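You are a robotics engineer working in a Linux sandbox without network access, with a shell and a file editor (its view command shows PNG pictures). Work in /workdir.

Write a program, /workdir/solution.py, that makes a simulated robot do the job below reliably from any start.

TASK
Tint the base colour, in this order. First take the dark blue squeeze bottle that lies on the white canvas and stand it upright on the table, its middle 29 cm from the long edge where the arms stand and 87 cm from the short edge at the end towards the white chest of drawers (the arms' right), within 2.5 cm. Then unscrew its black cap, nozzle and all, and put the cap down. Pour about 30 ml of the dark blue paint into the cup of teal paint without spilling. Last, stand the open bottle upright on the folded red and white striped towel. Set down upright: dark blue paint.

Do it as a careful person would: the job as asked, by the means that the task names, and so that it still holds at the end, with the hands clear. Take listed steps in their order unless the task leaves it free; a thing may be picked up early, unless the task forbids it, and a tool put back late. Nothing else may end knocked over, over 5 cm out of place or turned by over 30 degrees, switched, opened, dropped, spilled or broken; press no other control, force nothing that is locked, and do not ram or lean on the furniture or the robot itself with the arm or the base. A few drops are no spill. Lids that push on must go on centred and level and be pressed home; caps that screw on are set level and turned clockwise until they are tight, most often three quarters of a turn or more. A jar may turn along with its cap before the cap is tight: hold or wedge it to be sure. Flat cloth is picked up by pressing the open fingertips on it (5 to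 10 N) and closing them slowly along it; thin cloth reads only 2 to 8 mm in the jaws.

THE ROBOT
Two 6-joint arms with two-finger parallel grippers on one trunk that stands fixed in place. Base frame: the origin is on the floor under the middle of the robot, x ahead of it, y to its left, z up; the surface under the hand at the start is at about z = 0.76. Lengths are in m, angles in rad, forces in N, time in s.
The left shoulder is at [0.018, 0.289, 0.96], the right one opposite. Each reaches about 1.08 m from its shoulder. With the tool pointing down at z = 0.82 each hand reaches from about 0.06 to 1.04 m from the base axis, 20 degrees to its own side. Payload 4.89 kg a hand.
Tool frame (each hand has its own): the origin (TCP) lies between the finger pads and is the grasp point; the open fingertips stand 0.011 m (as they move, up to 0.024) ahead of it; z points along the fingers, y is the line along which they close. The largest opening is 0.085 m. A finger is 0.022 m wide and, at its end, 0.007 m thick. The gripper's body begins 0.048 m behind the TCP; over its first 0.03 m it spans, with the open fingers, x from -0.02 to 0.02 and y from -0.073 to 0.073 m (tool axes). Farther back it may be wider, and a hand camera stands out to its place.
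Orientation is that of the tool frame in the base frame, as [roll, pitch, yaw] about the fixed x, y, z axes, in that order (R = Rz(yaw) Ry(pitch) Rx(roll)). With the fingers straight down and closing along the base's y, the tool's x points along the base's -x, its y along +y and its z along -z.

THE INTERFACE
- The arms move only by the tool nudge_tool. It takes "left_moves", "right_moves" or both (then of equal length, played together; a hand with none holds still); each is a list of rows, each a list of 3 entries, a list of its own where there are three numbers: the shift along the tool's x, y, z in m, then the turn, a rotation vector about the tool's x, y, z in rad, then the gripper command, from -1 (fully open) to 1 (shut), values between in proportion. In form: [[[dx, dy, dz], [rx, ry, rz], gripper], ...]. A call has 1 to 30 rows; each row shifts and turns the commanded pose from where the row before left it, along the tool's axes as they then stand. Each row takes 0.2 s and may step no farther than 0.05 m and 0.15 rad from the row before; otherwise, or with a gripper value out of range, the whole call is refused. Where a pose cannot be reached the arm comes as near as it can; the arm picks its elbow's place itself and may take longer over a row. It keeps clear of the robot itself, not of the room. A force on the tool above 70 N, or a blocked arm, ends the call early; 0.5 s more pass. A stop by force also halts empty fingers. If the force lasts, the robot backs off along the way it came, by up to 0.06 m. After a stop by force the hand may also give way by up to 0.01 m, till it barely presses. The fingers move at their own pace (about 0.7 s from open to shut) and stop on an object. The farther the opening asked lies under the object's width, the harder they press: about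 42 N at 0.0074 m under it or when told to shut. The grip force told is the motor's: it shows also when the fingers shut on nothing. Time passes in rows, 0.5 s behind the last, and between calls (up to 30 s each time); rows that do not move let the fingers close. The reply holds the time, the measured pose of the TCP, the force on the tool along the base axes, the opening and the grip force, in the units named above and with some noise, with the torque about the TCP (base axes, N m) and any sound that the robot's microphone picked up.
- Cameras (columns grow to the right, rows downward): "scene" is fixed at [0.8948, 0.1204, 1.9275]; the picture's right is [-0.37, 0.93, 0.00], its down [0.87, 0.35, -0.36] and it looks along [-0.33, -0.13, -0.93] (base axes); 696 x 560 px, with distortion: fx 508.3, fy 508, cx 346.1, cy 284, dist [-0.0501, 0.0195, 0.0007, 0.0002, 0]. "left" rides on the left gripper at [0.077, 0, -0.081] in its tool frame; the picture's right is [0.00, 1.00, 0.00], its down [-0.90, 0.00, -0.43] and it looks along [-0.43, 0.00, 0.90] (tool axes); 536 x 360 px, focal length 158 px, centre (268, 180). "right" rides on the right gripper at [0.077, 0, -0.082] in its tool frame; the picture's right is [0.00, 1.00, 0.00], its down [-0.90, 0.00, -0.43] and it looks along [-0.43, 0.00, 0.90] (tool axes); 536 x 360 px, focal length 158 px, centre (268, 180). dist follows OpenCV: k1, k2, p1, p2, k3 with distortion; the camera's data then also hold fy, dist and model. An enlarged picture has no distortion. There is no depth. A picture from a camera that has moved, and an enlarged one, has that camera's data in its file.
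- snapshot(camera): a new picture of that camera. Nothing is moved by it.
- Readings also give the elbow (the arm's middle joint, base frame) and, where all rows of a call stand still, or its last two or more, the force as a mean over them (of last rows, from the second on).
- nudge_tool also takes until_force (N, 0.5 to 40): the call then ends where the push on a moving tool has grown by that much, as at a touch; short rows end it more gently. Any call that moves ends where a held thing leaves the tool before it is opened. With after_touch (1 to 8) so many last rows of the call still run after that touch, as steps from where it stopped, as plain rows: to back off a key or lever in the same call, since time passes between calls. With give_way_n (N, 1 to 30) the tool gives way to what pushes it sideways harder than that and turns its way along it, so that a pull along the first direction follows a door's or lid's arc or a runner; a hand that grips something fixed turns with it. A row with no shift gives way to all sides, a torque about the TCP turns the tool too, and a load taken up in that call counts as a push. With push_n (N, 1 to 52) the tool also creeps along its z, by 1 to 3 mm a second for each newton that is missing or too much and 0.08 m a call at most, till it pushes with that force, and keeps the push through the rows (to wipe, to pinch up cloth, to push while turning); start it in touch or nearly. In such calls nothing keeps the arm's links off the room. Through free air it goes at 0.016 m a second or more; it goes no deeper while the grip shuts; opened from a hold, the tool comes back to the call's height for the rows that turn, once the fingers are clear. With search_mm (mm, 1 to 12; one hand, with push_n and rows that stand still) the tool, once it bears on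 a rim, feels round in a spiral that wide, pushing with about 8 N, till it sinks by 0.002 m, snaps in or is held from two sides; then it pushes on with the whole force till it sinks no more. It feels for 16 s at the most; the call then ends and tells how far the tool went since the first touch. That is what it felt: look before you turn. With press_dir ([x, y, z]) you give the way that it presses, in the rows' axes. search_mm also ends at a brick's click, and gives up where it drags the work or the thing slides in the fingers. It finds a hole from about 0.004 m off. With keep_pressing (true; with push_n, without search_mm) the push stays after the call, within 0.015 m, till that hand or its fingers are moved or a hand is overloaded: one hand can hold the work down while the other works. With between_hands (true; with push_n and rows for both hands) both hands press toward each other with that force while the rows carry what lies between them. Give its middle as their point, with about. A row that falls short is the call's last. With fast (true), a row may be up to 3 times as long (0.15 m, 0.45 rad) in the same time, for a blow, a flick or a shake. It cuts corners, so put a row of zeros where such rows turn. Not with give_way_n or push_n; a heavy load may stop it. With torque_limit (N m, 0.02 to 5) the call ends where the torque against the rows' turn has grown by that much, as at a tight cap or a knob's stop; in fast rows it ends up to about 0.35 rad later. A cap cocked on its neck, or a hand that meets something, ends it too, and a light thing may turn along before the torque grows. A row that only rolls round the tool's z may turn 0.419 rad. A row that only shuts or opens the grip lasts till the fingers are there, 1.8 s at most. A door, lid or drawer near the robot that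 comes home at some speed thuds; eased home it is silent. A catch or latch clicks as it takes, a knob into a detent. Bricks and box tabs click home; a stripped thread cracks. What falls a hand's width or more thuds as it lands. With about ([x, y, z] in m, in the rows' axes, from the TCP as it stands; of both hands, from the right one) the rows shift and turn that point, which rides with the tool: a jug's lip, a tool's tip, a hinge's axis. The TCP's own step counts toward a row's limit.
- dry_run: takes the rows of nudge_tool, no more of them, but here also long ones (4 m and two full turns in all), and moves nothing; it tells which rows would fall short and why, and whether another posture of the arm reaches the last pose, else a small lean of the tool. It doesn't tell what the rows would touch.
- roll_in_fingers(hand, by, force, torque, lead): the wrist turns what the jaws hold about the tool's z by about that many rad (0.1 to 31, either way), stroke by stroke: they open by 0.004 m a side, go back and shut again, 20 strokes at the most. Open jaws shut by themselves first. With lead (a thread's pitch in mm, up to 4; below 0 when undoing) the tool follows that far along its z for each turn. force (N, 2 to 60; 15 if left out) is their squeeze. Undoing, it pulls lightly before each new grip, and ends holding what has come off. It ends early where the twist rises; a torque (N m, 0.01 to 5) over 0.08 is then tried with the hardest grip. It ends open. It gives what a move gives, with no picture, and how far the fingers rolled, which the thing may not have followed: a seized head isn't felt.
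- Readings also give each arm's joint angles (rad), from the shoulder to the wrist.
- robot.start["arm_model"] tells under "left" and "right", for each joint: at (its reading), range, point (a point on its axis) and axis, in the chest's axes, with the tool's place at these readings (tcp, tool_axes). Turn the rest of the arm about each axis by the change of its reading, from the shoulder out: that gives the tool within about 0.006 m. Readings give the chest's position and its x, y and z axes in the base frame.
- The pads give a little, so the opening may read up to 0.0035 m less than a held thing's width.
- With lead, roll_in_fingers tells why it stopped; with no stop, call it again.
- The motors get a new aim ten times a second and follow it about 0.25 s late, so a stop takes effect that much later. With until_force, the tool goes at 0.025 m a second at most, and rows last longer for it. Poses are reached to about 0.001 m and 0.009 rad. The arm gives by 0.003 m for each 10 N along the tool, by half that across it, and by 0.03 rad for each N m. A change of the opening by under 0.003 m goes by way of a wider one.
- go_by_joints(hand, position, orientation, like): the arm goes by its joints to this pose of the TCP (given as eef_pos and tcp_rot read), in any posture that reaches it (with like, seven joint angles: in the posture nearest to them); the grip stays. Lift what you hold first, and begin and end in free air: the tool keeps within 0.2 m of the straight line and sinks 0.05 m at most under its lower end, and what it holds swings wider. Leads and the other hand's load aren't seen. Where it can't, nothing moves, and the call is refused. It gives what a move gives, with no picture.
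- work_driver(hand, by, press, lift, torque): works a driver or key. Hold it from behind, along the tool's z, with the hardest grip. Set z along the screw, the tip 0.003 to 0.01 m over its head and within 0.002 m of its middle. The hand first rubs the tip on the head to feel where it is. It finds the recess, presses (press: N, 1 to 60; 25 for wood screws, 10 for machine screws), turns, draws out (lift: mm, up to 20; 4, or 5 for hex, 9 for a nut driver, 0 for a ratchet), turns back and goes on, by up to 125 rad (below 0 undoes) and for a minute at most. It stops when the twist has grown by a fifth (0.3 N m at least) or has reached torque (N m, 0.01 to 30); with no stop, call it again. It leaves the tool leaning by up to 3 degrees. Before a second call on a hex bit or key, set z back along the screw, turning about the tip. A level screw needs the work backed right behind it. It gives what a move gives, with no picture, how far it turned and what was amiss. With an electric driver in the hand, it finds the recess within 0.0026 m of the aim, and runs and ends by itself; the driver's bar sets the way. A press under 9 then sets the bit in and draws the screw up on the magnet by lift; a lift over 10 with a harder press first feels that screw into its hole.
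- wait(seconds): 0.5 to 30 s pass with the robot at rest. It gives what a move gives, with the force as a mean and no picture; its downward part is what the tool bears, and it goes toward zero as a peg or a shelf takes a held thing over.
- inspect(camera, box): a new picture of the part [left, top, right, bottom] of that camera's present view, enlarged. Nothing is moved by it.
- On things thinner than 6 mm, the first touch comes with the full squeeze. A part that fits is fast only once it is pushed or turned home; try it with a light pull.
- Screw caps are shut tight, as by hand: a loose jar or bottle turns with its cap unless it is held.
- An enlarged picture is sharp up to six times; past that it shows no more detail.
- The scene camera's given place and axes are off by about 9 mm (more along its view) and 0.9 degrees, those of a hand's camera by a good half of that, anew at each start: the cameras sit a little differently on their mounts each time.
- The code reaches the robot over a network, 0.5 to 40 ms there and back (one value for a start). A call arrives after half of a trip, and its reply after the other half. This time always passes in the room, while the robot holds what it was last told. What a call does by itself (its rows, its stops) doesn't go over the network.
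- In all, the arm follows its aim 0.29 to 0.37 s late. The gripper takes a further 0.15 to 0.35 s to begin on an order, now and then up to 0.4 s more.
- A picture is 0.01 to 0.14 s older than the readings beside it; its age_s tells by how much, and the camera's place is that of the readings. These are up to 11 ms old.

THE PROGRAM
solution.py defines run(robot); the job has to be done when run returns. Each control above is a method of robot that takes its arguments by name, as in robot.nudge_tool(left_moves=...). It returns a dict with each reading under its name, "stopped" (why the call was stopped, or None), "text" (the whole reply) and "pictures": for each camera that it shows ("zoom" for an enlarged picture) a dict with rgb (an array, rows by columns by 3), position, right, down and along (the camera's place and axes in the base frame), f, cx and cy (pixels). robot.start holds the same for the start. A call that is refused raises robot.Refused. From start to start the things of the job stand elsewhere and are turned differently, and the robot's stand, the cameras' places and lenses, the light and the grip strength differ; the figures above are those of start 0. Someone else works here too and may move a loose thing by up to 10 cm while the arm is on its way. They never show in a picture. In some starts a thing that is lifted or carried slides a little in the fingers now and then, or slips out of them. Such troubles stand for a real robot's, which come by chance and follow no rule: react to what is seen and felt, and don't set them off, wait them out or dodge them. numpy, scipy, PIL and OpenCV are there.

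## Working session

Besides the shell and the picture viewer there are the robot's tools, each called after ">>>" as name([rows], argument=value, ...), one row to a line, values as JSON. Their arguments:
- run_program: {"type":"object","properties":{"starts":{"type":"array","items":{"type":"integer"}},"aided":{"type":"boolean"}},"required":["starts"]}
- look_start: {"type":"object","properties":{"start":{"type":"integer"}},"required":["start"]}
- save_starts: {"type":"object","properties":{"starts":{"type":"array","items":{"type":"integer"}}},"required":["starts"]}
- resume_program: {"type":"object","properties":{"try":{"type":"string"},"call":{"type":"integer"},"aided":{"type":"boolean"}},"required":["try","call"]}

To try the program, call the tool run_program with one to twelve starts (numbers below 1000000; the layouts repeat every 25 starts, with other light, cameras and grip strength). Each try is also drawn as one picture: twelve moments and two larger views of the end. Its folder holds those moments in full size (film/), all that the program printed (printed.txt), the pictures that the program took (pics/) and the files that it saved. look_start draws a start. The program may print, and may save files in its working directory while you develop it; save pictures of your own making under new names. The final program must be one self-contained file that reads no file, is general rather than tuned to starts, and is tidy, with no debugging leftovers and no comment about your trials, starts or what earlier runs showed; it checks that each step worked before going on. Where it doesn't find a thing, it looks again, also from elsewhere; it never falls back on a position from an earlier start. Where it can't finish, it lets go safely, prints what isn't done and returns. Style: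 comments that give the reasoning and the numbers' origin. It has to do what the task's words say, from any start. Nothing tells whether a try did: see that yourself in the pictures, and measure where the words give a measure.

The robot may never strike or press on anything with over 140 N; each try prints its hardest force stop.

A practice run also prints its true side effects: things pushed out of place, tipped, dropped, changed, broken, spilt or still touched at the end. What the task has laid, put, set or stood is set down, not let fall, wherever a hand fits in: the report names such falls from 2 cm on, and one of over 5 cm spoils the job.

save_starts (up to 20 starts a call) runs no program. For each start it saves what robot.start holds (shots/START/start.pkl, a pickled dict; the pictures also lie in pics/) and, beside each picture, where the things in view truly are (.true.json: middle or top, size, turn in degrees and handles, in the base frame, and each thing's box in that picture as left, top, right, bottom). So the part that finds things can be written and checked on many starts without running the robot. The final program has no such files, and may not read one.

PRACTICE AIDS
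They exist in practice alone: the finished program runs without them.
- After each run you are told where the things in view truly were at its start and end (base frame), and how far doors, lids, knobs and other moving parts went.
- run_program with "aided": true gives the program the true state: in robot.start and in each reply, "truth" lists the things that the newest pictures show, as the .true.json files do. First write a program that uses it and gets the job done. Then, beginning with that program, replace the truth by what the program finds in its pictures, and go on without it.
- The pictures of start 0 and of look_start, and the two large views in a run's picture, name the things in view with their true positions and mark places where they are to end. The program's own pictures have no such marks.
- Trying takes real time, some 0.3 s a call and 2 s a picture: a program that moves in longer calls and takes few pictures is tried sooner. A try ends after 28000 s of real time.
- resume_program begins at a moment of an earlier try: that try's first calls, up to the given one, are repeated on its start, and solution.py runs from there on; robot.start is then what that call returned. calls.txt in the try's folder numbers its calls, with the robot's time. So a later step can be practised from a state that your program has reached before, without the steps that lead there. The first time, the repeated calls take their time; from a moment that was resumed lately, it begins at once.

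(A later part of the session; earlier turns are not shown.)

View /workdir/runs/035_start609/film.png

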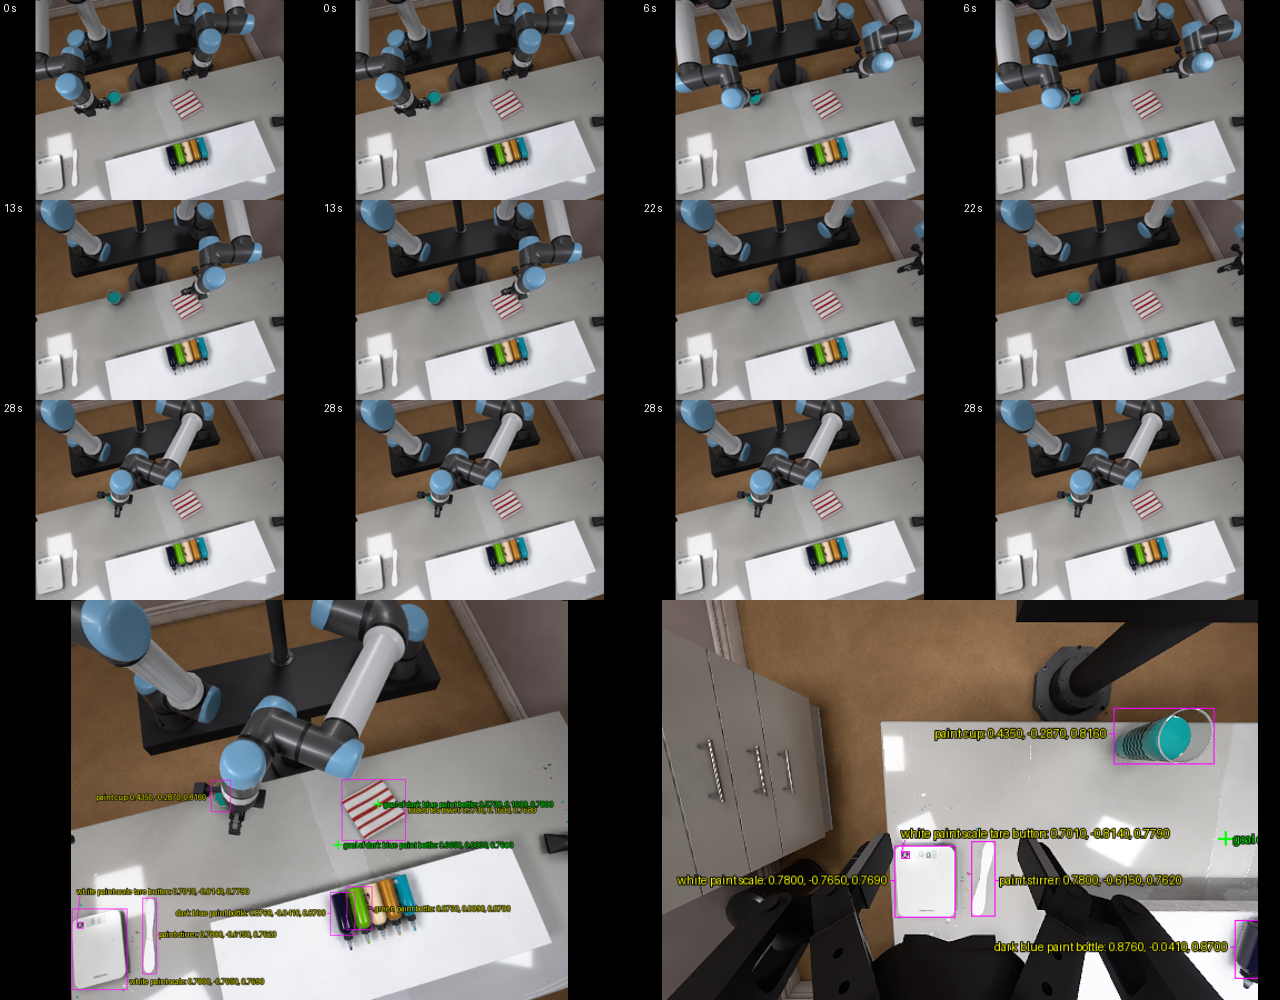

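```bash
cd /workdir; cat src/p3.py
```

```text
# ======================================================================================== pictures

class View:
    """A picture without distortion, and the camera that took it."""

    def __init__(self, picture):
        self.rgb = np.asarray(picture["rgb"], np.float32)
        self.eye = np.asarray(picture["position"])
        self.axes = np.column_stack([picture[name] for name in ("right", "down", "along")])
        self.f, self.centre = picture["f"], np.array([picture["cx"], picture["cy"]]) - 0.5
        self.robot = np.full(self.rgb.shape[:2], np.inf, np.float32)    # how far away the robot is in a pixel

    def remounted(self, error):
        """The same picture from a camera that is shifted (in its own axes) and rolled by error."""
        view = copy(self)
        view.eye, view.axes = self.eye + self.axes @ error[:3], self.axes @ rotation(error[3] * UP)
        return view

    def project(self, points):
        local = (points - self.eye) @ self.axes
        return self.centre + self.f * local[..., :2] / np.maximum(local[..., 2:], 1e-3)

    def on_plane(self, pixel, z):
        ray = self.axes @ np.r_[(pixel - self.centre) / self.f, 1.0]
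        return self.eye + ray * (z - self.eye[2]) / min(ray[2], -1e-3)

    def cover(self, points):
        """The pixels that a convex thing covers."""
        mask = np.zeros(self.robot.shape, np.uint8)
        corners = cv2.convexHull(np.clip(self.project(points) * 8, -1e6, 1e6).round().astype(np.int32))
        return cv2.fillConvexPoly(mask, corners, 1, shift=3) > 0

    def hide(self, balls):
        for ball in sorted(balls, key=lambda ball: -np.linalg.norm(ball[:3] - self.eye)):
            distance, depth = np.linalg.norm(ball[:3] - self.eye), (ball[:3] - self.eye) @ self.axes[:, 2]
            if depth > max(ball[3], 0.3 * distance):
                u, v = self.project(ball[:3]).round().astype(int).tolist()
                cv2.circle(self.robot, (u, v), int(self.f * ball[3] * distance / depth ** 2), float(distance), -1)

    def open_to(self, point):
        """The pixels in which no part of the robot is nearer than the point."""
        return self.robot > np.linalg.norm(point - self.eye)

    def colours(self):
        """Red, green and blue as shares of the grey table's or the canvas's, which make up the brighter
        half of every view: that takes out the exposure and the colour cast."""
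        rgb = cv2.GaussianBlur(self.rgb, (0, 0), 0.8)
        free = rgb[np.isinf(self.robot) & (rgb.max(axis=2) < 250)]
        if len(free) < 100:
            free = rgb.reshape(-1, 3)
        darkest = free.min(axis=1)
        return np.moveaxis(rgb / (np.median(free[darkest >= np.median(darkest)], axis=0) + 1), 2, 0)

    def from_above(self, image, z, xs, ys):
        """An image laid out on a level plane, rows along x; NaN where the plane is not seen."""
        points = np.stack(np.broadcast_arrays(xs[:, None], ys[None, :], z), axis=-1)
        return sample(np.where(np.isinf(self.robot), image, np.nan), self.project(points))


def sample(image, pixels):
    return map_coordinates(image.astype(np.float32), [pixels[..., 1], pixels[..., 0]], order=1, cval=np.nan)


def rings(origin, axis, profile):
    """Points on a turned shape with this profile of (length, radius)."""
    u = unit(np.cross(axis, np.eye(3)[np.argmin(np.abs(axis))]))
    angles = np.linspace(0, 2 * np.pi, 40, endpoint=False)[:, None]
    circle = np.cos(angles) * u + np.sin(angles) * np.cross(axis, u)
    return np.vstack([origin + length * axis + radius * circle for length, radius in profile])


def blobs(mask, least):
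    """The connected parts of a mask with at least so many pixels, the six largest first."""
    count, labels, stats, _ = cv2.connectedComponentsWithStats(mask.astype(np.uint8))
    order = 1 + np.argsort(-stats[1:, cv2.CC_STAT_AREA])[:6]
    return [labels == k for k in order if stats[k, cv2.CC_STAT_AREA] >= least]


def closed(mask, width):
    """A mask with its gaps filled up to this width in pixels."""
    disc = cv2.getStructuringElement(cv2.MORPH_ELLIPSE, (int(width) | 1,) * 2)
    return cv2.morphologyEx(mask.astype(np.uint8), cv2.MORPH_CLOSE, disc) > 0


def middle_of(mask):
    moments = cv2.moments(mask.astype(np.uint8), binaryImage=True)
    return np.array([moments["m10"], moments["m01"]]) / max(moments["m00"], 1)


def align(view, blob, points):
    """Shifts a convex thing along the table till it covers the blob. Returns how well they match (the
    pixels they share, over those of either) and the shift."""
    z = points[:, 2].mean()
    aim = view.on_plane(middle_of(blob), z)
    shift, seen = aim - points.mean(axis=0), view.open_to(aim)
    for _ in range(6):
        cover = view.cover(points + shift) & seen
        if not cover.any():
            return 0.0, shift
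        shift = shift + aim - view.on_plane(middle_of(cover), z)
    return (cover & blob).sum() / (cover | blob).sum(), shift


def outline(parts, x, span, seen):
    """Pixels along the joint outline of parts(x), a list of the pixels of convex parts; their outward
    normals; and how far each moves along its normal when a number of x changes by its span."""
    now, moved = parts(x), [parts(x + 0.1 * change) for change in np.diag(span)]
    hulls = [cv2.convexHull(part.astype(np.float32), returnPoints=False).ravel() for part in now]
    found = []
    for k, hull in enumerate(hulls):
        hull = np.r_[hull, hull[0]]
        way = np.r_[0, np.cumsum(np.linalg.norm(np.diff(now[k][hull], axis=0), axis=1))]
        spots = np.arange(0, way[-1], max(3.0, way[-1] / 300))

        def along(pixels, ahead=0):
            return np.column_stack([np.interp((spots + ahead) % way[-1], way, c) for c in pixels[k][hull].T])

        points, tangents = along(now), along(now, 1) - along(now, -1)
        normals = tangents[:, ::-1] * (1, -1) / np.linalg.norm(tangents, axis=1, keepdims=True)
        rates = [10 * ((along(pixels) - points) * normals).sum(axis=1) for pixels in moved]
        keep = sample(seen, points) > 0.5
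        for other in set(range(len(now))) - {k}:
            polygon = now[other][hulls[other]].astype(np.float32)
            keep &= [cv2.pointPolygonTest(polygon, tuple(point), False) < 0 for point in points.tolist()]
        found.append(np.column_stack([points, normals, *rates])[keep])
    return np.vstack(found)


def edges_across(image, points, normals, reach):
    """How much of an edge there is at each pixel of a line across each point, from 0 to 1. Faint edges
    count nearly as much as strong ones, because the glossy bottle mirrors its surroundings at its outline
    and has its strongest edge some mm inside. An edge that is darker outside counts less."""
    lines = points[:, None] + np.arange(-reach, reach + 1)[:, None] * normals[:, None]
    sideways = 1.5 * normals[:, None, ::-1] * (1, -1)
    profiles = np.stack([sum(sample(channel, lines + k * sideways) for k in (-1, 0, 1)) / 3
                         for channel in np.moveaxis(image, 2, 0)], axis=-1)
    rise = np.nan_to_num(np.gradient(profiles, axis=1))
    steep = np.linalg.norm(rise, axis=2)
    steep = np.maximum(steep - gaussian_filter1d(steep, 4, axis=1), 0)        # soft shadows are no edges
    grain = 0.04 * (np.nan_to_num(profiles).mean(axis=2) + 40)
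    edges = steep ** 2 / (maximum_filter1d(steep, 5, axis=1) ** 2 + grain ** 2)
    return edges * np.where(rise.sum(axis=2) > 0, 1.0, 0.3)


def fit_outline(image, seen, span, *shapes):
    """Finds the numbers x, within the span about zero, that put the outline of parts(x) on edges of the
    image: by trying all of a grid, finer each round, and pulling the best of it onto the edges near it.
    Returns x and the mean edge score."""
    image = np.where(seen[..., None], cv2.GaussianBlur(image, (0, 0), 0.8), np.nan)
    x, span, score = np.zeros(len(span)), np.array(span, float), 0.0
    steps = 15 if len(x) < 4 else 11
    grid = np.stack(np.meshgrid(*[np.linspace(-1, 1, steps)] * len(x)), axis=-1).reshape(-1, len(x))
    for _ in range(4):
        outlines = np.vstack([outline(parts, x, span, seen) for parts in shapes])
        points, normals, rates = np.split(outlines, [2, 4], axis=1)
        if len(points) < 20:
            return x, 0.0
        reach = int(min(np.abs(rates).sum(axis=1).max(), 120)) + 5
        offsets, rows = np.arange(-reach, reach + 1), np.arange(len(points))
        edges = edges_across(image, points, normals, reach)
        blur = max(0.7, np.abs(rates).mean(axis=0).max() / steps)
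        tried = np.clip(reach + grid @ rates.T, 0, 2 * reach).round().astype(int)
        best = grid[gaussian_filter1d(edges, blur, axis=1)[rows, tried].sum(axis=1).argmax()]
        for _ in range(25):
            off = offsets - (rates @ best)[:, None]
            near = edges * np.exp(-0.5 * (off / blur) ** 2) / (2.5 * blur)
            best = best + np.linalg.solve(rates.T @ (near.sum(axis=1)[:, None] * rates) + np.eye(len(x)),
                                          rates.T @ (near * off).sum(axis=1))
        x, span, score = x + span * best, 0.35 * span, float(near.sum(axis=1).mean())
    return x, score


def pad_corners(side):
    """An open finger's pad in the tool frame: 37.3 mm long, 6.5 mm thick, its corners rounded by 4.8 mm."""
    tip = fingertip(FULL_OPENING)
    face = [(PAD_HALF_WIDTH - 0.0048 * (1 - np.cos(a)), tip - 0.0048 * (1 - np.sin(a)))
            for a in np.linspace(0, np.pi / 2, 5)] + [(PAD_HALF_WIDTH, tip - 0.0373)]
    return np.array([(sign * x, side * (FULL_OPENING / 2 + y), z)
                     for x, z in face for sign in (-1, 1) for y in (0, 0.0065)])


def gripper_parts(gap):
    """Convex parts in the tool frame that cover the gripper as its own camera sees it, with 1.5 mm to spare."""
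    def slab(half_width, y0, y1, z):
        return [(x, y, z) for x in (-half_width, half_width) for y in (y0, y1)]

    tip, y = fingertip(gap), gap / 2
    finger = [slab(0.0125, y - 0.0015, y + 0.0085, tip + 0.0015) + slab(0.0125, y - 0.0015, y + 0.016, tip - 0.008) +
              slab(0.0125, y - 0.0015, y + 0.018, tip - 0.04),
              slab(0.016, y - 0.002, y + 0.036, tip - 0.036) + slab(0.022, 0.0, 0.078, -0.075)]
    palm = slab(0.02, -0.025, 0.025, -0.046) + slab(0.04, -0.04, 0.04, -0.075)
    return [np.array(part) * (1, side, 1) for part in finger for side in (-1, 1)] + [np.array(palm)]


def find_mount(view, pose):
    """How a hand's camera really sits, from where it shows the black finger pads against the table."""
    pads = [pad_corners(side) @ pose.R.T + pose.p for side in (-1, 1)]
    silhouette = np.clip(view.colours().max(axis=0), 0.5, 0.65)[..., None].repeat(3, axis=2) * 1000 - 500
    error, score = fit_outline(silhouette, np.isinf(view.robot), (0.012, 0.012, 0.02, deg(1.5)),
                               lambda x: [view.remounted(x).project(pad) for pad in pads])
    return error if score > 0.2 else None


def find_step(view, image, z, xs, ys, axis):
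    """Where an image, laid out on a plane, rises most along x (axis 0) or y (axis 1), and by how much."""
    above = np.ma.masked_invalid(view.from_above(image, z, xs, ys))
    profile = np.ma.median(above, axis=1 - axis).filled(np.nan)
    rise = np.nan_to_num(profile[4:] - profile[:-4])
    k = rise.argmax()
    near = slice(max(k - 3, 0), k + 4)
    weights = np.maximum(rise[near], 0) ** 2 + 1e-9
    return float(np.average((xs, ys)[axis][2:-2][near], weights=weights)), float(rise[k])


def find_table_edge(view, xs, ys, axis):
    """The brown floor has a third of the table's blue; a glare on the table has only 1.5 times as much."""
    place, rise = find_step(view, np.log(view.colours()[2] + 0.05), TABLE_Z, xs, ys, axis)
    return place - EDGE_INSET if rise > 0.5 else None


def find_canvas_edge(view, xs, ys):
    """The canvas's top is the brightest thing; before it come its shadow and its duller front."""
    place, rise = find_step(view, view.colours().mean(axis=0) ** 2, TABLE_Z + CANVAS_HEIGHT, xs, ys, 0)
    return place if rise > 0.2 else None


def find_cup(view, room):
    """The cup is clear, so what shows is the teal paint in it. The teal bottle has another shape."""
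    red, green, blue = view.colours()
    teal = (np.minimum(green, blue) - red > 0.15 * green) & (green > 0.2) & (blue < 1.2 * green)
    teal &= np.isinf(view.robot)
    paint = rings(TABLE_Z * UP, UP, [(0.003, PAINT_RADIUS - CUP_TAPER * PAINT_HEIGHT), (PAINT_HEIGHT, PAINT_RADIUS)])
    scale = view.f / max(view.eye[2] - TABLE_Z, 0.25)               # pixels a metre
    found = []
    for blob in blobs(closed(teal, 0.012 * scale), 0.0005 * scale ** 2):
        match, shift = align(view, blob, paint)
        if match > 0.7 and room.on_table(shift):
            found.append((match, at_height(shift, TABLE_Z)))
    return max(found, key=lambda option: option[0])[1] if found else None


def find_towel(view, room):
    """Its red stripes, 36 mm apart, are merged; a disc of the towel's area is then slid over them."""
    red, green, blue = view.colours()
    stripes = (red - np.maximum(green, blue) > 0.3 * red) & (green - blue < 0.15 * red) & (red > 0.3)
    cell = 0.004
    xs, ys = room.long_edge + np.arange(-0.1, 0.55, cell), room.short_edge + np.arange(0.0, 1.8, cell)
    above = view.from_above(stripes, TABLE_Z + TOWEL_HEIGHT, xs, ys)
    towel = closed(above > 0.5, 0.05 / cell)
    disc = cv2.getStructuringElement(cv2.MORPH_ELLIPSE, (int(1.1 * TOWEL_SIDE / cell) | 1,) * 2).astype(np.float32)
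    votes = np.where(towel, 1.0, np.where(np.isnan(above), 0.0, -1.0))
    score = cv2.filter2D(votes, -1, disc / disc.sum(), borderType=cv2.BORDER_CONSTANT)
    if score.max() < 0.3:
        return None
    i, j = np.nonzero(score > score.max() - 0.03)
    return np.array([xs[i].mean(), ys[j].mean(), TABLE_Z])


def find_cap(view, room):
    """A fallen cap, or None: the place of its collar, a black spot 24 mm wide with nothing dark or hidden round
    it, and the heading of the darkest point 26 mm from there, which is the nozzle's tip if it lies on its side."""
    def share(mask, inner, outer):
        away = cell * np.hypot(*np.mgrid[-15:16, -15:16])
        ring = (away >= inner) & (away < outer)
        return cv2.filter2D(mask.astype(np.float32), -1, ring / ring.sum())

    # The cup's pattern, the floor and the canvas's stands are dark too, so they are left out.
    cup = view.cover(rings(room.cup, UP, [(0.0, 0.04), (CUP_HEIGHT, 0.055)]))
    brightness, cell = np.where(cup, np.nan, view.colours().max(axis=0)), 0.0015
    xs = np.arange(room.long_edge + 0.03, room.canvas_edge - 0.03, cell)
    ys = room.mark[1] + np.arange(-0.4, 0.5, cell)
    above = view.from_above(brightness, TABLE_Z + 0.012, xs, ys)
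    score = share(closed(above < 0.35, 0.012 / cell), 0.0, 0.012) - 2 * share(~(above > 0.35), 0.018, 0.022)
    if score.max() < 0.5:
        return None
    i, j = np.unravel_index(score.argmax(), score.shape)
    place = np.array([xs[i], ys[j], TABLE_Z])
    around = rings(place, UP, [(0.004, 0.024), (0.004, 0.028)])
    return place, heading_of(around[np.nan_to_num(sample(brightness, view.project(around)), nan=1).argmin()] - place)


def navy_blobs(view):
    """Dark blue patches, with the highlights in them filled."""
    red, green, blue = view.colours()
    navy = (blue - np.maximum(red, green) > 0.22 * blue + 0.01) & (blue < 0.55) & np.isinf(view.robot)
    scale = view.f / max(view.eye[2] - TABLE_Z, 0.25)
    return blobs(closed(navy, 0.01 * scale), 0.0003 * scale ** 2)


def guess_bottles(view, blob, room):
    """The ways in which the bottle could rest where a dark blue patch is. Standing, it mirrors the table,
    and the patch may be its shoulder alone; lying, the patch does not tell at which end the cap is."""
    standing, lying = [], []
    for support in (TABLE_Z, TABLE_Z + TOWEL_HEIGHT, TABLE_Z + CANVAS_HEIGHT):
        for length in (0.06, 0.09):
            foot = at_height(view.on_plane(middle_of(blob), support + length), support)
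            if room.support(foot) == support and (view.cover(rings(foot, UP, BODY)) & blob).sum() > 0.6 * blob.sum():
                standing.append(Bottle(foot, UP))
        for axis in map(flat, deg(np.arange(0, 360, 15))):
            foot = UP * (support + RADIUS)
            match, shift = align(view, blob, dark_core(Bottle(foot, axis)))
            if match > 0.4 and room.support(foot + shift + GRIP_AT * axis) == support:
                lying.append((match, Bottle(foot + shift, axis)))
    if not lying:
        return standing
    best = max(lying, key=lambda option: option[0])[1]
    return standing + [best, best.reversed()]


def dark_core(bottle):
    """What looks dark of the bottle: towards its outline it mirrors what it rests on. Lying, the mirrored
    horizon runs 45 degrees from the line of sight, like the outline of a thinner bottle that lies higher."""
    if bottle.stands:
        return rings(*bottle, BODY * (1, 0.92))
    return rings(bottle.foot + 0.3 * RADIUS * UP, bottle.axis, BODY * (1, 0.69))


def fit_resting(view, guess, capped):
    """Fits a bottle that rests within 2 cm of the guess: first its core and its cap or neck to the dark part
    of the picture, then its outline to the edges near that. Returns the evidence for it and the bottle, or
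    None if the picture does not bear it out."""
    def moved(x):
        if guess.stands:
            return Bottle(guess.foot + (*x, 0), UP)
        axis = rotation(x[2] * UP) @ guess.axis
        return Bottle(guess.at(GRIP_AT + x[0]) + x[1] * np.cross(UP, guess.axis) - GRIP_AT * axis, axis)

    def seen_as(x, body):
        return [view.project(part) for part in (body, rings(*moved(x), CAP if capped else NECK))]

    # A standing bottle mirrors more of the table (up to 0.3 of its brightness; shadows keep over 0.4).
    # A right fit scores about 0.55 on its edges when standing and 0.3 when lying, a wrong one half of that.
    darker_than, least_score = (0.33, 0.36) if guess.stands else (0.18, 0.18)
    span, polish = ((0.015, 0.015), (0.01, 0.01)) if guess.stands else ((0.02, 0.013, 0.2), (0.01, 0.002, 0.03))
    red, green, blue = view.colours()
    dark = (np.maximum(red, green) < darker_than) & (blue > 0.8 * np.maximum(red, green))
    seen = view.open_to(guess.at(GRIP_AT))
    rough = np.zeros(len(span))
    for _ in range(2):
        rough = rough + fit_outline(np.dstack([~dark] * 3) * np.float32(100), seen, span,
                                    lambda x: seen_as(rough + x, dark_core(moved(rough + x))))[0]
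    shapes = [lambda x: seen_as(rough + x, rings(*moved(rough + x), BODY))]
    if not guess.stands:
        shapes.append(lambda x: [view.project(dark_core(moved(rough + x)))])
    fine, score = fit_outline(view.rgb, seen, polish, *shapes)
    bottle = moved(rough + fine)
    core = view.cover(dark_core(bottle)) & seen
    if score < least_score or dark[core].sum() < 0.72 * core.sum():
        return None
    # The body looks much the same either way round; the cap and the nozzle are darker than what is beside them.
    brightness, beyond = np.minimum(red + green + blue, 3.3), seen & ~view.cover(rings(*bottle, BODY))
    top, near, far = (view.cover(rings(*bottle, NOZZLE + (0, wider))) & beyond for wider in (0.0, 0.003, 0.008))
    beside = far & ~near
    contrast = 1 - brightness[top].mean() / (brightness[beside].mean() + 0.01) if top.any() and beside.any() else 0.0
    return 2 * score + contrast, bottle


def fit_held(view, pose, held):
    """The bottle in the tool frame, from its outline in the hand's own camera; held itself unless it has
    clearly slid. The pads let it move in their plane only. The foot's edge tells the shift across the
    line of sight, the width the shift along it, and the width's taper the swivel."""
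    sight = unit((held.foot - (view.eye - pose.p) @ pose.R) * (1, 0, 1))
    across = np.cross((0, 1, 0), sight)

    def moved(x):
        return Bottle(held.foot + x[0] * across + x[1] * sight + (0, x[3], 0), rotation([0, x[2], 0]) @ held.axis)

    def fit(start, span):
        x, score = fit_outline(view.rgb, view.robot > 0, span,
                               lambda x: [view.project(rings(*moved(start + x).in_base(pose), BODY))])
        return score, start + x

    def unmoved(x):     # within what the fit and the grasp are good to
        return np.all(np.abs(x[:3]) < (0.004, 0.007, deg(7)))

    score, x = fit(np.zeros(4), (0.003, 0.004, deg(3), 0.001))
    if score < 0.42 or not unmoved(x):
        aside = x[3] if score > 0.35 else 0.0
        fits = [fit(np.array([out, 0.005 + 0.3 * out, swivel, aside]), (0.005, 0.014, deg(10), 0.0005))
                for out in np.arange(-0.008, 0.05, 0.008) for swivel in deg([-9, 9])]
        score, x = max(fits + [(score + 0.05, x)], key=lambda option: option[0])
    return held if score < 0.3 or unmoved(x) else moved(x * (1, 1, 1, 0))


def crowded_side(view, bottle):
    """The side (1 for its left, -1 for its right, or 0) on which a coloured thing lies so close to a lying
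    bottle that a finger would not fit in between."""
    colours = view.colours()
    coloured = np.ptp(colours, axis=0) > 0.3 * colours.max(axis=0) + 0.04
    shares = []
    for side in (-1, 1):
        points = np.array([bottle.at(length) + side * out * np.cross(UP, bottle.axis)
                           for length in np.linspace(0.02, 0.085, 14) for out in np.linspace(0.032, 0.048, 5)])
        shares.append(np.nan_to_num(sample(coloured, view.project(points))).mean())
    return 0 if max(shares) < 0.15 else (-1, 1)[int(np.argmax(shares))]


def paint_ring(surface, rise, angles):
    """The paint's edge on the cup's wall when it is this much above the middle of its present surface."""
    outward = np.stack([np.cos(angles), np.sin(angles), 0 * angles], axis=-1)
    return surface + rise * UP + (PAINT_RADIUS + CUP_TAPER * (surface[2] + rise - TABLE_Z - PAINT_HEIGHT)) * outward


def fit_rim(view, cup):
    """The cup's place from its rim in a close view, good to 4 mm whatever colour the paint has; or None.
    A right fit scores about 0.3, a wrong one 0.1."""
    rim = rings(cup, UP, [(CUP_HEIGHT, CUP_RADIUS)])
    x, score = fit_outline(view.rgb, view.open_to(rim[0]), (0.025, 0.025), lambda x: [view.project(rim + (*x, 0))])
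    return cup + (*x, 0) if score > 0.16 else None


def paint_edge(view, surface):
    """How far above the surface the paint's far edge is, at 81 places along the wall; NaN where it is not
    clear. Both paints have next to no red, while the table shows through the wall above them."""
    angles = heading_of(surface - view.eye) + np.linspace(-1.0, 1.0, 81)
    rises = np.arange(-0.0045, 0.017, 0.0001)
    pixels = view.project(np.array([paint_ring(surface, rise, angles) for rise in rises]))
    edge = np.full(len(angles), np.nan)
    for k, red in enumerate(sample(cv2.GaussianBlur(view.rgb[..., 0], (0, 0), 0.6), pixels).T):
        paint, wall = np.median(red[:20]), np.median(red[-40:])
        half = (paint + wall) / 2
        clear = np.flatnonzero(np.convolve(red > half, np.ones(30), "valid") == 30)     # 3 mm of bare wall
        if wall > 1.5 * paint + 20 and len(clear) and clear[0] > 0:
            edge[k] = np.interp(half, red[clear[0] - 1:clear[0] + 1], rises[clear[0] - 1:clear[0] + 1])
    return edge


def volume_between(surface, before, now):
    """The ml by which the paint has grown between two readings of its edge, or None."""
    rises = (now - before)[np.isfinite(now - before)]
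    if len(rises) < 20:
        return None
    rise = np.percentile(rises, 25)         # splashes on the wall only ever make the edge look higher
    radius = apart(paint_ring(surface, rise / 2, np.zeros(1))[0], surface)
    return float(1e6 * np.pi * radius ** 2 * rise)
```

```bash
cd /workdir; cat src/p4.py
```

```text
# ======================================================================================== the job

class Job:
    STAND_OFF = 0.05        # the last look before a grasp is from so far back
    CAP_WIDTH = 0.024
    CAP_GRIP = 0.137        # TCP above the bottle's foot: the pads' ends are on the cap, short of the shoulder
    CAP_HANG = 0.026        # the cap's lower rim is then so far under the TCP
    FINDERS = {"cup": find_cup, "towel": find_towel}

    def __init__(self, robot):
        self.link, self.room = Link(robot), Room()
        self.arms = self.left, self.right = Arm(self.link, self.room, "left"), Arm(self.link, self.room, "right")
        self.left.other, self.right.other = self.right, self.left
        self.sizes = {name: np.array(shot["rgb"].shape[1::-1]) for name, shot in robot.start["pictures"].items()}
        self.capped = True
        self.located = False    # whether room.bottle can be trusted, or only serves to keep clear of
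        self.crowded = 0        # the side on which the lying bottle has a neighbour
        self.poured = 0.0

    @property
    def carrier(self):
        return next((arm for arm in self.arms if arm.held), None)

    # ---- looking

    def look(self, arm=None, points=None):
        """A picture by an arm's camera, enlarged round the points if there are any, or by the scene camera.
        It is always taken by inspect, whose pictures have no distortion."""
        name = arm.name if arm else "scene"
        size = self.sizes[name]
        middle, half = size / 2, size / 2
        if points is not None:
            pixels = arm.pixels(points)
            low, high = pixels.min(axis=0) - 8, pixels.max(axis=0) + 8
            half = half * np.clip(((high - low) / size).max(), 1 / 6, 1)
            middle = np.clip((low + high) / 2, half, size - half)
        box = np.r_[middle - half, middle + half].round().astype(int).tolist()
        view = View(self.link.call("inspect", camera=name, box=box)["pictures"]["zoom"])
        if arm:
            view = view.remounted(arm.mount)
        for each in self.arms:
            if each is not arm:
                view.hide(each.body())
        if arm:
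            for part in gripper_parts(arm.gap):
                view.robot[view.cover(part @ arm.pose.R.T + arm.pose.p)] = 0
        return view

    def look_past_bottle(self, arm=None, points=None):
        """A picture in which the bottle counts as hiding what is behind it."""
        view = self.look(arm, points)
        bottle = self.carrier.bottle if self.carrier else self.room.bottle
        if bottle:
            view.robot[view.cover(rings(*bottle, BODY + (0, 0.004)))] = 0
        return view

    def overlook(self, arm, place, distance=0.36, headings=None, elevations=(75, 55, 42)):
        """Brings an empty hand's camera to where it sees a place, if the arm can; tells whether it could."""
        if arm.opening < FULL_OPENING:
            arm.open()
        plan = best_of(arm.route(arm.viewing(place, distance, heading, deg(elevation)))
                       for elevation in elevations for heading in headings or fanned(0.0, deg(35), 2))
        if plan:
            arm.move(*plan.poses)
        return plan is not None

    def park(self, arm):
        """Takes an empty hand to its own side, high up, from where its camera sees the free strip."""
        place, heading = self.room.mark + (-0.12, 0.12 * arm.side, 0), -arm.side * deg(75)
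        if np.linalg.norm(arm.pose.p - arm.viewing(place, 0.55, heading, deg(52)).p) > 0.03:
            self.overlook(arm, place, 0.55, fanned(heading, deg(25), 2), (52, 65))

    def calibrate(self, arm):
        """Finds how the camera sits, with the fingers seen against the bright table."""
        arm.open()
        for x in (0.47, 0.53, 0.41):
            R = pointing(0.0, np.pi / 2 + arm.CAMERA_TILT)          # the camera looks straight down
            arm.go(Pose(np.array([x, 0.28 * arm.side, TABLE_Z + 0.42]) - R @ arm.CAMERA, R))
            picture = self.link.call("inspect", camera=arm.name, box=[158, 156, 378, 304])["pictures"]["zoom"]
            mount = find_mount(View(picture), arm.pose)
            if mount is not None:
                arm.mount = mount
                return
        raise GiveUp(f"the {arm.name} camera does not show its fingers")

    def survey(self):
        """Finds the table's edges, and from them the mark; then the towel, canvas, bottle and cup."""
        room, arm = self.room, self.right

        def found(what, places, find):
            for place in places:
                if self.overlook(arm, np.array([*place, TABLE_Z]), 0.43, elevations=(88, 70, 55, 45)):
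                    result = find(self.look(arm), *place)
                    if result is not None:
                        return result
            raise GiveUp(f"{what} is not to be seen")

        self.calibrate(self.left)
        self.calibrate(self.right)
        room.long_edge = found("the table's long edge", [(0.42, -0.3), (0.5, -0.1), (0.35, -0.5)],
                               lambda view, x, y: find_table_edge(view, x + np.arange(-0.22, 0.2, 0.002),
                                                                  y + np.arange(-0.2, 0.2, 0.01), 0))
        room.short_edge = found("the table's short edge", [(room.long_edge + 0.14, y) for y in (-0.68, -0.55, -0.78)],
                                lambda view, x, y: find_table_edge(view, x + np.arange(-0.12, 0.06, 0.01),
                                                                   y + np.arange(-0.4, 0.1, 0.002), 1))
        room.mark = np.array([room.long_edge + MARK_FROM_LONG_EDGE, room.short_edge + MARK_FROM_SHORT_EDGE, TABLE_Z])
        self.locate("towel", self.left)
        self.park(self.left)
        room.canvas_edge = found("the canvas", [room.mark[:2] + (0.2, y) for y in (-0.05, -0.2, 0.1)],
                                 lambda view, x, y: find_canvas_edge(view, x + np.arange(-0.2, 0.1, 0.002),
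                                                                     y + np.arange(-0.3, 0.3, 0.01)))
        self.find_bottle(self.right)
        self.locate("cup", self.right)      # last, so that the teal bottle on the canvas is not taken for it

    def glance(self, name, arm=None):
        """Looks for the cup or the towel without moving, and tells whether it is in view."""
        known = getattr(self.room, name)
        around = None if known is None or arm is None else rings(known, UP, [(0.0, 0.21), (0.1, 0.16)])
        view = self.look_past_bottle(arm, around)
        place = self.FINDERS[name](view, self.room)
        # A view is good to about 4 % of its distance, so only a larger difference means that it was moved.
        if place is not None and (known is None or apart(known, place) > 0.04 * np.linalg.norm(place - view.eye)):
            setattr(self.room, name, place)
        return place is not None

    def locate(self, name, arm):
        """Looks for the cup or the towel from above: where a glance shows it, or else all along the table."""
        room = self.room
        sweep = [room.mark + (-0.1, y * arm.side, 0) for y in (0.3, 0.0, 0.55, -0.25)]
        if self.glance(name, arm) or self.glance(name):
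            sweep.insert(0, getattr(room, name))
        for place in sweep:
            if self.overlook(arm, place, 0.42, elevations=(85, 65, 50)):
                place = self.FINDERS[name](self.look_past_bottle(arm), room)
                if place is not None:
                    return setattr(room, name, place)
        raise GiveUp(f"the {name} is not to be seen")

    def refresh(self, watcher):
        """Someone may have moved the towel or the cup, which is teal only until the pour."""
        for name in ("towel",) if self.poured else ("towel", "cup"):
            if not self.glance(name, watcher):
                self.glance(name)

    def confirm(self, arm, *guesses):
        """Whether an enlarged picture bears out one of the guesses, which then becomes the bottle's place."""
        view = self.look(arm, np.vstack([rings(*guess, [(-0.015, 0.045), (0.145, 0.03)]) for guess in guesses]))
        fits = list(filter(None, (fit_resting(view, guess, self.capped) for guess in guesses)))
        self.located = bool(fits)
        if fits:
            bottle = self.room.bottle = max(fits, key=lambda fit: fit[0])[1]
            on_canvas = bottle.foot[2] > TABLE_Z + CANVAS_HEIGHT - 0.01
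            self.crowded = crowded_side(view, bottle) if on_canvas and not bottle.stands else 0
        return self.located

    def find_bottle(self, arm):
        """Looks where it was (or else under the hand), where the scene camera has it, and then all over the
        table and the canvas: from above, and at a slant, since a standing bottle shows little from above."""
        room = self.room

        def places():
            yield room.bottle.at(GRIP_AT) if room.bottle else at_height(arm.pose.p, TABLE_Z + CANVAS_HEIGHT)
            view = self.look()
            for blob in navy_blobs(view):
                for guess in guess_bottles(view, blob, room)[-1:]:
                    yield guess.at(GRIP_AT)
            for y, x in product((0.0, -0.3, 0.3), (0.2, -0.1)):
                yield room.mark + (x, y, 0.05)

        def spot():
            view = self.look(arm)
            candidates = (guess_bottles(view, blob, room) for blob in navy_blobs(view))
            return any(guesses and self.confirm(arm, *guesses) for guesses in candidates)

        if not any(self.overlook(arm, place, elevations=elevations) and spot()
                   for place in places() for elevations in ((75, 55), (42, 48))):
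            raise GiveUp("the bottle is not to be seen")

    def has_slid(self, arm):
        """Looks at the bottle in the fingers, and takes over its new place in them if it has one."""
        was = arm.held
        view = self.look(arm, rings(*arm.bottle, [(-0.035, 0.03), (0.07, 0.03)]))
        arm.held = fit_held(view, arm.pose, was)
        return arm.held is not was

    # ---- handling the bottle

    def grasps(self, arm):
        """(margin, way there, grasp, hold, opening) for the bottle as last seen, the most useful first."""
        bottle = self.room.bottle
        if bottle.stands:
            ways = [(holding(grip(), bottle.foot, heading), grip(), 0.064)
                    for heading in fanned(-arm.side * np.pi / 2, deg(15), 9)]
        else:
            # Beside a neighbour there is no room for a finger, so the hand rolls 30 degrees away from it:
            # one finger then ends in the groove between the two, the other just above the canvas.
            opening = 0.051 if self.crowded else 0.058
            ways = [(*over_lying(bottle, lean, self.crowded * deg(30), opening), opening)
                    for lean in ((0.0, deg(-15)) if self.crowded else (LEAN, 0.0, deg(-20), deg(-40)))]
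        for pose, held, opening in ways:
            way = arm.route(backed(pose, self.STAND_OFF), skip=("row",))
            yield arm.trace([pose], way, skip=("row", "bottle", "fingers")).margin, way, pose, held, opening

    def take(self, arm):
        """Grasps the bottle, after a last look from close by in case it was moved meanwhile."""
        before, crowded = self.room.bottle, self.crowded
        option = best_of(self.grasps(arm), ROOMY if before.stands else TIGHT)
        if option is None:
            raise OutOfReach(f"the {arm.name} hand cannot get at the bottle")
        _, way, pose, held, arm.opening = option
        arm.move(*way.poses)
        if not self.confirm(arm, *([before] if before.stands else [before, before.reversed()])):
            raise Trouble("the bottle is no longer where it was")
        bottle, self.crowded = self.room.bottle, crowded
        if bottle.axis @ before.axis < 0:
            raise Trouble("the bottle lies the other way round")
        turn = rotation(0 * UP if bottle.stands else wrap(heading_of(bottle.axis) - heading_of(before.axis)) * UP)
        pose = Pose(bottle.foot + turn @ (pose.p - before.foot), turn @ pose.R)
        arm.move(backed(pose, 0.03))
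        arm.settle(backed(pose, 0.03))
        arm.move(pose, step=0.005, ease=False, until_force=4)
        if np.linalg.norm(arm.pose.p - pose.p) > 0.004:
            raise Trouble("a finger met something on its way round the bottle")
        if not arm.shut(2 * RADIUS):
            raise Trouble("the fingers missed the bottle")
        arm.held, self.room.bottle, self.located = held, None, False

    def lift(self, arm):
        """Lifts the bottle till it is clear of everything; from beside a neighbour, slantwise away from it."""
        if self.crowded:
            arm.move(shifted(arm.pose, 0.03 * UP - self.crowded * 0.02 * np.cross(UP, arm.bottle.axis)), step=0.012)
            self.crowded = 0
        balls = np.vstack([arm.body()[-14:], arm.bottle.balls(SLIDE)])
        rise = next((z for z in np.arange(0, 0.15, 0.005) if self.room.clearance(balls + (0, 0, z, 0)) > ROOMY), 0.15)
        if rise:
            arm.move(shifted(arm.pose, rise * UP), step=0.015)

    def lower(self, arm, pose):
        """Lowers what the hand holds till it bears on its support, which should be at about this pose."""
        for _ in range(3):
            z = arm.pose.p[2]
            if not arm.move(shifted(pose, -0.015 * UP), step=0.002, ease=False, until_force=2.5):
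                raise Trouble("nothing bore the load where it was to be put down")
            if arm.pose.p[2] - pose.p[2] < 0.005 or z - arm.pose.p[2] < 0.002:      # an early touch is tried again
                return

    def set_down(self, arm, plans, still_right=lambda: True):
        """Carries the bottle to the best of plans(), which are (margin, way to above a pose, that pose),
        planning anew if it slides on the way; lowers it, lets go, draws back and looks where it is."""
        for _ in range(4):
            self.lift(arm)
            option = best_of(plans())
            if option is None:
                raise OutOfReach(f"the {arm.name} hand cannot set the bottle down")
            _, way, pose = option
            arm.move(*way.poses, step=0.03, turn=0.12)
            if not self.has_slid(arm) and still_right():
                break
        else:
            raise Trouble("the bottle or its place keeps shifting")
        self.lower(arm, pose)
        bottle = arm.bottle
        support = self.room.support(bottle.at(GRIP_AT)) or TABLE_Z
        if bottle.stands:
            self.room.bottle = Bottle(at_height(bottle.foot, support), UP)
        else:
            self.room.bottle = Bottle(at_height(bottle.foot, support + RADIUS), flat(heading_of(bottle.axis)))
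        arm.open(0.066 if bottle.stands else 0.058)
        arm.move(backed(arm.pose, 0.07 if bottle.stands else self.STAND_OFF), step=0.02)
        if not self.confirm(arm, self.room.bottle):
            raise Trouble("the bottle is not where it was put")

    def standing_plans(self, arm, feet):
        """If the bottle has swivelled in the fingers, the hand might touch the table before the bottle is
< truncated lines 277-356 >
...  bottle in the right hand, or else where find_cap saw it; the fingers then close across its axis."""
        arm = self.left
        if fallen:
            place, axis = fallen
            top = at_height(place, self.room.support(place) + self.CAP_HANG + 0.002)
            headings = [heading + half for heading in fanned(axis, deg(15), 2) for half in (0, np.pi)]
        else:
            top, headings = self.right.bottle.at(self.CAP_GRIP), fanned(deg(-60), deg(30), 3)

        def plans():
            for heading in headings:
                pose = Pose(top, pointing(heading, np.pi / 2))
                way = arm.route(shifted(pose, 0.1 * UP))
                yield arm.trace([pose], way, skip=("fingers", "other")).margin, way, pose

        option = best_of(plans())
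        if option is None:
            raise Trouble("the left hand cannot get above the cap")
        _, way, pose = option
        arm.opening = 0.038
        arm.move(*way.poses, shifted(pose, 0.045 * UP))
        arm.settle(shifted(pose, 0.045 * UP))
        arm.move(pose, step=0.005, ease=False, until_force=4)
        return abs(arm.pose.p[2] - top[2]) < 0.004 and arm.shut(self.CAP_WIDTH)

    def unscrew(self):
        arm, holder = self.left, self.right
        if not self.capped:
            return
        self.in_hand(holder)
        if not holder.bottle.stands:
            self.stand_on_mark()
            self.in_hand(holder)
        if not (arm.holds or self.grip_cap()):
            raise Trouble("the left hand did not get hold of the cap")
        # The first 0.8 rad, with the full grip, break the cap loose; the thread's pitch is about 3 mm.
        arm.send([[[0, 0, -0.00005], [0, 0, -0.1], 1.0]] * 8)
        for _ in range(3):
            arm.holds = None
            self.link.call("roll_in_fingers", hand=arm.name, by=-8, force=30, lead=-3)
            if abs(arm.gap - self.CAP_WIDTH) < 0.004 and arm.shut(self.CAP_WIDTH):      # it ends shut once it is off
                self.capped = False         # also if it slips out now; but not if it resists a light pull
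                self.capped = arm.move(shifted(arm.pose, 0.012 * UP), step=0.003, ease=False, until_force=6)
                if not self.capped:
                    arm.move(shifted(arm.pose, 0.025 * UP))
                    return
        arm.holds = None
        raise Trouble("the cap does not come off")

    def pick_up_cap(self):
        """Takes a fallen cap off the table. The bottle is first stood farther off, because it and its hand
        hide the places where the cap lands, and are in the way there."""
        arm, holder, room = self.left, self.right, self.room

        def seen(place, distance, size):
            return (self.overlook(arm, place, distance, elevations=(88, 75, 60))
                    and find_cap(self.look_past_bottle(arm, rings(place, UP, [(0.0, size)])), room))

        if holder.held:
            self.draw_back()
            self.park(arm)
            self.set_down(holder, lambda: self.standing_plans(holder, room.patches(room.mark - (0.03, 0.27, 0), 0.03)))
        for x, y in product((-0.03, -0.18), (0.12, -0.08, 0.32)):
            fallen = seen(room.mark + (x, y, 0), 0.35, 0.14)
            fallen = fallen and seen(fallen[0], 0.25, 0.06)         # a close look has to bear it out
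            if fallen:
                room.cap = fallen[0]
                if not self.grip_cap(fallen):
                    raise Trouble("the fingers missed the cap")
                room.cap = None
                return
        raise GiveUp("it is not to be seen")

    def put_cap_down(self):
        arm, room = self.left, self.room
        if room.cap is not None:
            return
        if not arm.holds:           # it has slipped out: back onto the neck, or onto the table
            try:
                if not (self.right.held and self.grip_cap()):
                    self.attempt(self.pick_up_cap)
            except GiveUp as reason:        # the other steps can still be done
                print(f"Not done: the cap slipped out and is not put down, because {reason}.")
                return self.draw_back()
            arm.move(shifted(arm.pose, 0.04 * UP), step=0.005, ease=False)
        neck = self.right.bottle.at(MOUTH) if self.right.held else room.mark

        def plans():
            for place in room.patches(room.mark + (0.03, 0.13, 0), 0.025):
                if apart(place, neck) < 0.11:       # the knuckles would come down on the bottle
                    continue
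                across = arm.trace([Pose(at_height(place, arm.pose.p[2]), arm.pose.R)], skip=("other",))
                for heading in fanned(heading_of(arm.pose.R[:, 1]) - np.pi / 2, deg(60), 3):
                    pose = Pose(place + self.CAP_HANG * UP, pointing(heading, np.pi / 2))
                    way = arm.route(shifted(pose, 0.025 * UP), across)
                    yield way.margin, way, pose

        option = best_of(plans())
        if option is None:
            raise Trouble("there is no free patch for the cap")
        _, way, pose = option
        arm.move(*way.poses, step=0.035)
        self.lower(arm, pose)
        arm.open(0.045)
        room.cap = at_height(arm.pose.p, TABLE_Z)
        arm.move(shifted(arm.pose, 0.12 * UP), step=0.03)

    def pouring_plans(self):
        """(margin, way to above the cup, heading, the other hand's way to where it reads the level)."""
        arm, watcher, room = self.right, self.left, self.room
        surface = room.cup + PAINT_HEIGHT * UP
        # The bottle rises before it goes across, in case the cup is moved into its way.
        above = max(pouring(arm.held, room.cup, 0.0, 0.0).p[2], arm.pose.p[2])
        rise = arm.trace([Pose(at_height(arm.pose.p, above), arm.pose.R)])
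        for heading in fanned(np.pi / 2, deg(20), 5):
            way = whole = arm.route(pouring(arm.held, room.cup, heading, 0.0), None if rise is NO_PLAN else rise)
            swept = []
            for tilt in deg([0, 25, 50, 75, 100]):
                whole = arm.trace([pouring(arm.held, room.cup, heading, tilt)], whole, skip=("fingers",))
                if whole is NO_PLAN:
                    break
                swept.append(arm.body(whole.q))
            else:
                # From 31 degrees up and from the front, the paint's far edge shows under the bottle's
                # neck. It needs the bright table behind it.
                for distance, sight in product((0.28, 0.35), fanned(heading + np.pi, deg(22), 3)):
                    if room.on_table(room.cup + 0.2 * flat(sight) - (0.03, 0, 0)):
                        view = watcher.viewing(surface, distance, sight, deg(31))
                        watch = watcher.route(view, other=np.vstack(swept))
                        yield min(whole.margin, watch.margin), way, heading, watch

    def pour(self):
        arm, watcher, room = self.right, self.left, self.room
        for _ in range(4):
            if self.poured > DOSE - LEEWAY:
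                return
            self.in_hand(arm, to_pour=True)
            self.park(watcher)
            self.refresh(watcher)
            self.lift(arm)
            option = best_of(self.pouring_plans())
            if option is None:
                raise Trouble("there is no clear way to pour")
            _, way, heading, watch = option
            planned = room.cup
            arm.move(*way.poses, step=0.03, turn=0.1)
            watcher.move(*watch.poses)
            if not self.poured:
                self.glance("cup", watcher)
            cup = fit_rim(self.look(watcher, rings(room.cup, UP, [(0.07, 0.06), (CUP_HEIGHT, 0.06)])), room.cup)
            if cup is None:
                self.locate("cup", watcher)
                continue
            room.cup = cup
            self.has_slid(arm)
            if apart(cup, planned) < 0.03 and -arm.held.foot @ arm.held.axis < GRIP_AT + 0.022:
                try:
                    self.dose(arm, watcher, heading)
                finally:
                    if arm.held:
                        self.tilt(arm, heading, 0)
        if self.poured <= DOSE - LEEWAY:
            raise Trouble("the dose is not complete")

    def tilt(self, arm, heading, to):
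        """Turns the bottle about its lip to a tilt in degrees; briskly back, so that the stream breaks off."""
        now = np.degrees(arm.bottle.tilt)
        tilts = np.linspace(now, to, int(abs(to - now) / 14) + 2)[1:]
        pace = dict(step=0.012, turn=0.09) if to > now else dict(step=0.02, turn=0.14)
        arm.move(*(pouring(arm.held, self.room.cup, heading, deg(tilt)) for tilt in tilts), ease=False, **pace)

    def dose(self, arm, watcher, heading):
        """Tilts the bottle till the level in the cup has risen by what is missing of the dose."""
        surface, earlier = self.room.cup + PAINT_HEIGHT * UP, self.poured
        resting, tilt = 50.0, 73.0      # the paint reaches the lip at about 70 degrees

        self.tilt(arm, heading, resting)
        if self.has_slid(arm):
            self.tilt(arm, heading, resting)

        def edge():
            return paint_edge(self.look(watcher, rings(surface, UP, [(0.0, 0.045), (0.02, 0.045)])), surface)

        def read():
            volume = volume_between(surface, before, edge())
            if volume is None:
                raise Trouble("the paint's level cannot be read")
            return earlier + volume

        before = edge() - (0.0 if earlier else MENISCUS)
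        if np.isfinite(before).sum() < 30:
            raise Trouble("the paint's level cannot be read")
        for _ in range(4):
            self.tilt(arm, heading, tilt)
            history = []
            while tilt < 100 and len(history) < 60:
                volume, now = read(), self.link.readings["t"]
                history.append((now, volume))
                then, was = history[-min(3, len(history))]
                rate = max(0.0, (volume - was) / max(now - then, 0.7))
                # The edge sticks to the wall and climbs in jumps, so once the paint runs (2 ml is more than the
                # noise), the last readings are reckoned on at the rate of a thin stream. About 1.2 ml are on
                # their way, and the stream runs on for half a second when the bottle goes back.
                reckoned = [v + TRICKLE * (now - t) for t, v in history[-4:] if v > history[0][1] + 2.0]
                self.poured = max([volume + 0.5 * rate] + reckoned) + 1.2
                missing = DOSE - self.poured
                if missing <= 0 or self.has_slid(arm):
                    break
                if rate < 1.0 + 0.15 * missing:     # a degree more lets out 4 to 5 ml more in the end
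                    tilt += float(np.clip(missing / 16, 0.5, 1.5))
                self.tilt(arm, heading, tilt)
            self.tilt(arm, heading, resting)
            self.link.call("wait", seconds=1.0)
            self.poured = max(read(), 0.1)
            if self.poured > DOSE - LEEWAY:
                return
            tilt -= 2 if missing <= 0 else 7        # after a slide the tilt is only known to that

    def stand_on_towel(self):
        """If the right hand does not reach the towel, it puts the bottle aside for the left one."""
        room, aims = self.room, []

        def plans(arm):
            aims.append(room.towel)
            nearer = 0.03 * flat(heading_of(arm.base - room.towel))
            return self.standing_plans(arm, [room.towel + TOWEL_HEIGHT * UP + k * nearer for k in (0, 1)])

        def still_there(watcher):
            self.refresh(watcher)
            return aims[-1] is room.towel

        for arm in (self.right, self.left, self.right):
            if self.stands_at(room.towel, 0.045):
                break
            self.in_hand(arm)
            if arm is self.right:       # the left hand makes room, and watches the towel from beyond it
                self.overlook(self.left, room.towel + (0, 0.03, 0), 0.45, fanned(deg(-70), deg(25), 2), (52, 40))
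            self.refresh(arm.other)
            try:
                self.set_down(arm, lambda: plans(arm), lambda: still_there(arm.other))
            except OutOfReach:
                continue
            self.refresh(arm.other)
        if not self.stands_at(room.towel, 0.045):
            raise Trouble("the bottle does not end on the towel")

    # ---- the whole

    def draw_back(self):
        """Empty hands go back along their fingers and up, clear of everything."""
        for arm in self.arms:
            if arm.holds is None and arm.pose.p[2] < TABLE_Z + 0.23:
                arm.open(max(arm.opening, min(arm.gap + 0.014, FULL_OPENING)))
                for back, inward in ((0.04, 0.0), (0.04, 0.08), (0.0, 0.12)):   # a stretched arm has to draw in
                    free = backed(arm.pose, back)
                    nearer = free.p + inward * flat(heading_of(arm.base - free.p))
                    up = Pose(at_height(nearer, TABLE_Z + 0.24), free.R)
                    if arm.trace([free, up], skip=("fingers", "bottle", "row", "other")) is not NO_PLAN:
                        break
                arm.move(free, up, step=0.03)

    def attempt(self, step):
        """Does a step; after a trouble the hands draw back, and the bottle has to be found anew."""
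        for count in range(6):
            try:
                if count:
                    self.located = False
                    self.draw_back()
                return step()
            except (Trouble, ValueError, cv2.error) as trouble:     # the latter two: a picture that defeats a fit
                reason = str(trouble)
                print(f"Trouble: {reason}.")
        raise GiveUp(reason)

    def leave(self):
        """Puts down whatever is still held and takes the hands away, as far as that can be done."""
        for needed, step in ((self.left.holds and not self.left.held, self.put_cap_down),
                             (self.carrier, lambda: self.carrier and self.put_aside(self.carrier)),
                             (True, self.draw_back)):
            try:
                if needed:
                    self.attempt(step)
            except GiveUp as reason:
                print(f"The hands are not clear, because {reason}.")

    def do(self):
        steps = [(self.survey, "find the things"), (self.stand_on_mark, "stand the bottle on the mark"),
                 (self.unscrew, "unscrew the cap"), (self.put_cap_down, "put the cap down"),
                 (self.pour, "pour the paint"), (self.stand_on_towel, "stand the bottle on the towel")]
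        try:
            while steps:
                self.attempt(steps[0][0])
                steps.pop(0)
            print(f"Done; about {self.poured:.0f} ml were poured.")
        except GiveUp as reason:
            print(f"Stopped, because {reason}. Not done: {', '.join(name for _, name in steps)}.")
        self.leave()


def run(robot):
    Job(robot).do()
```

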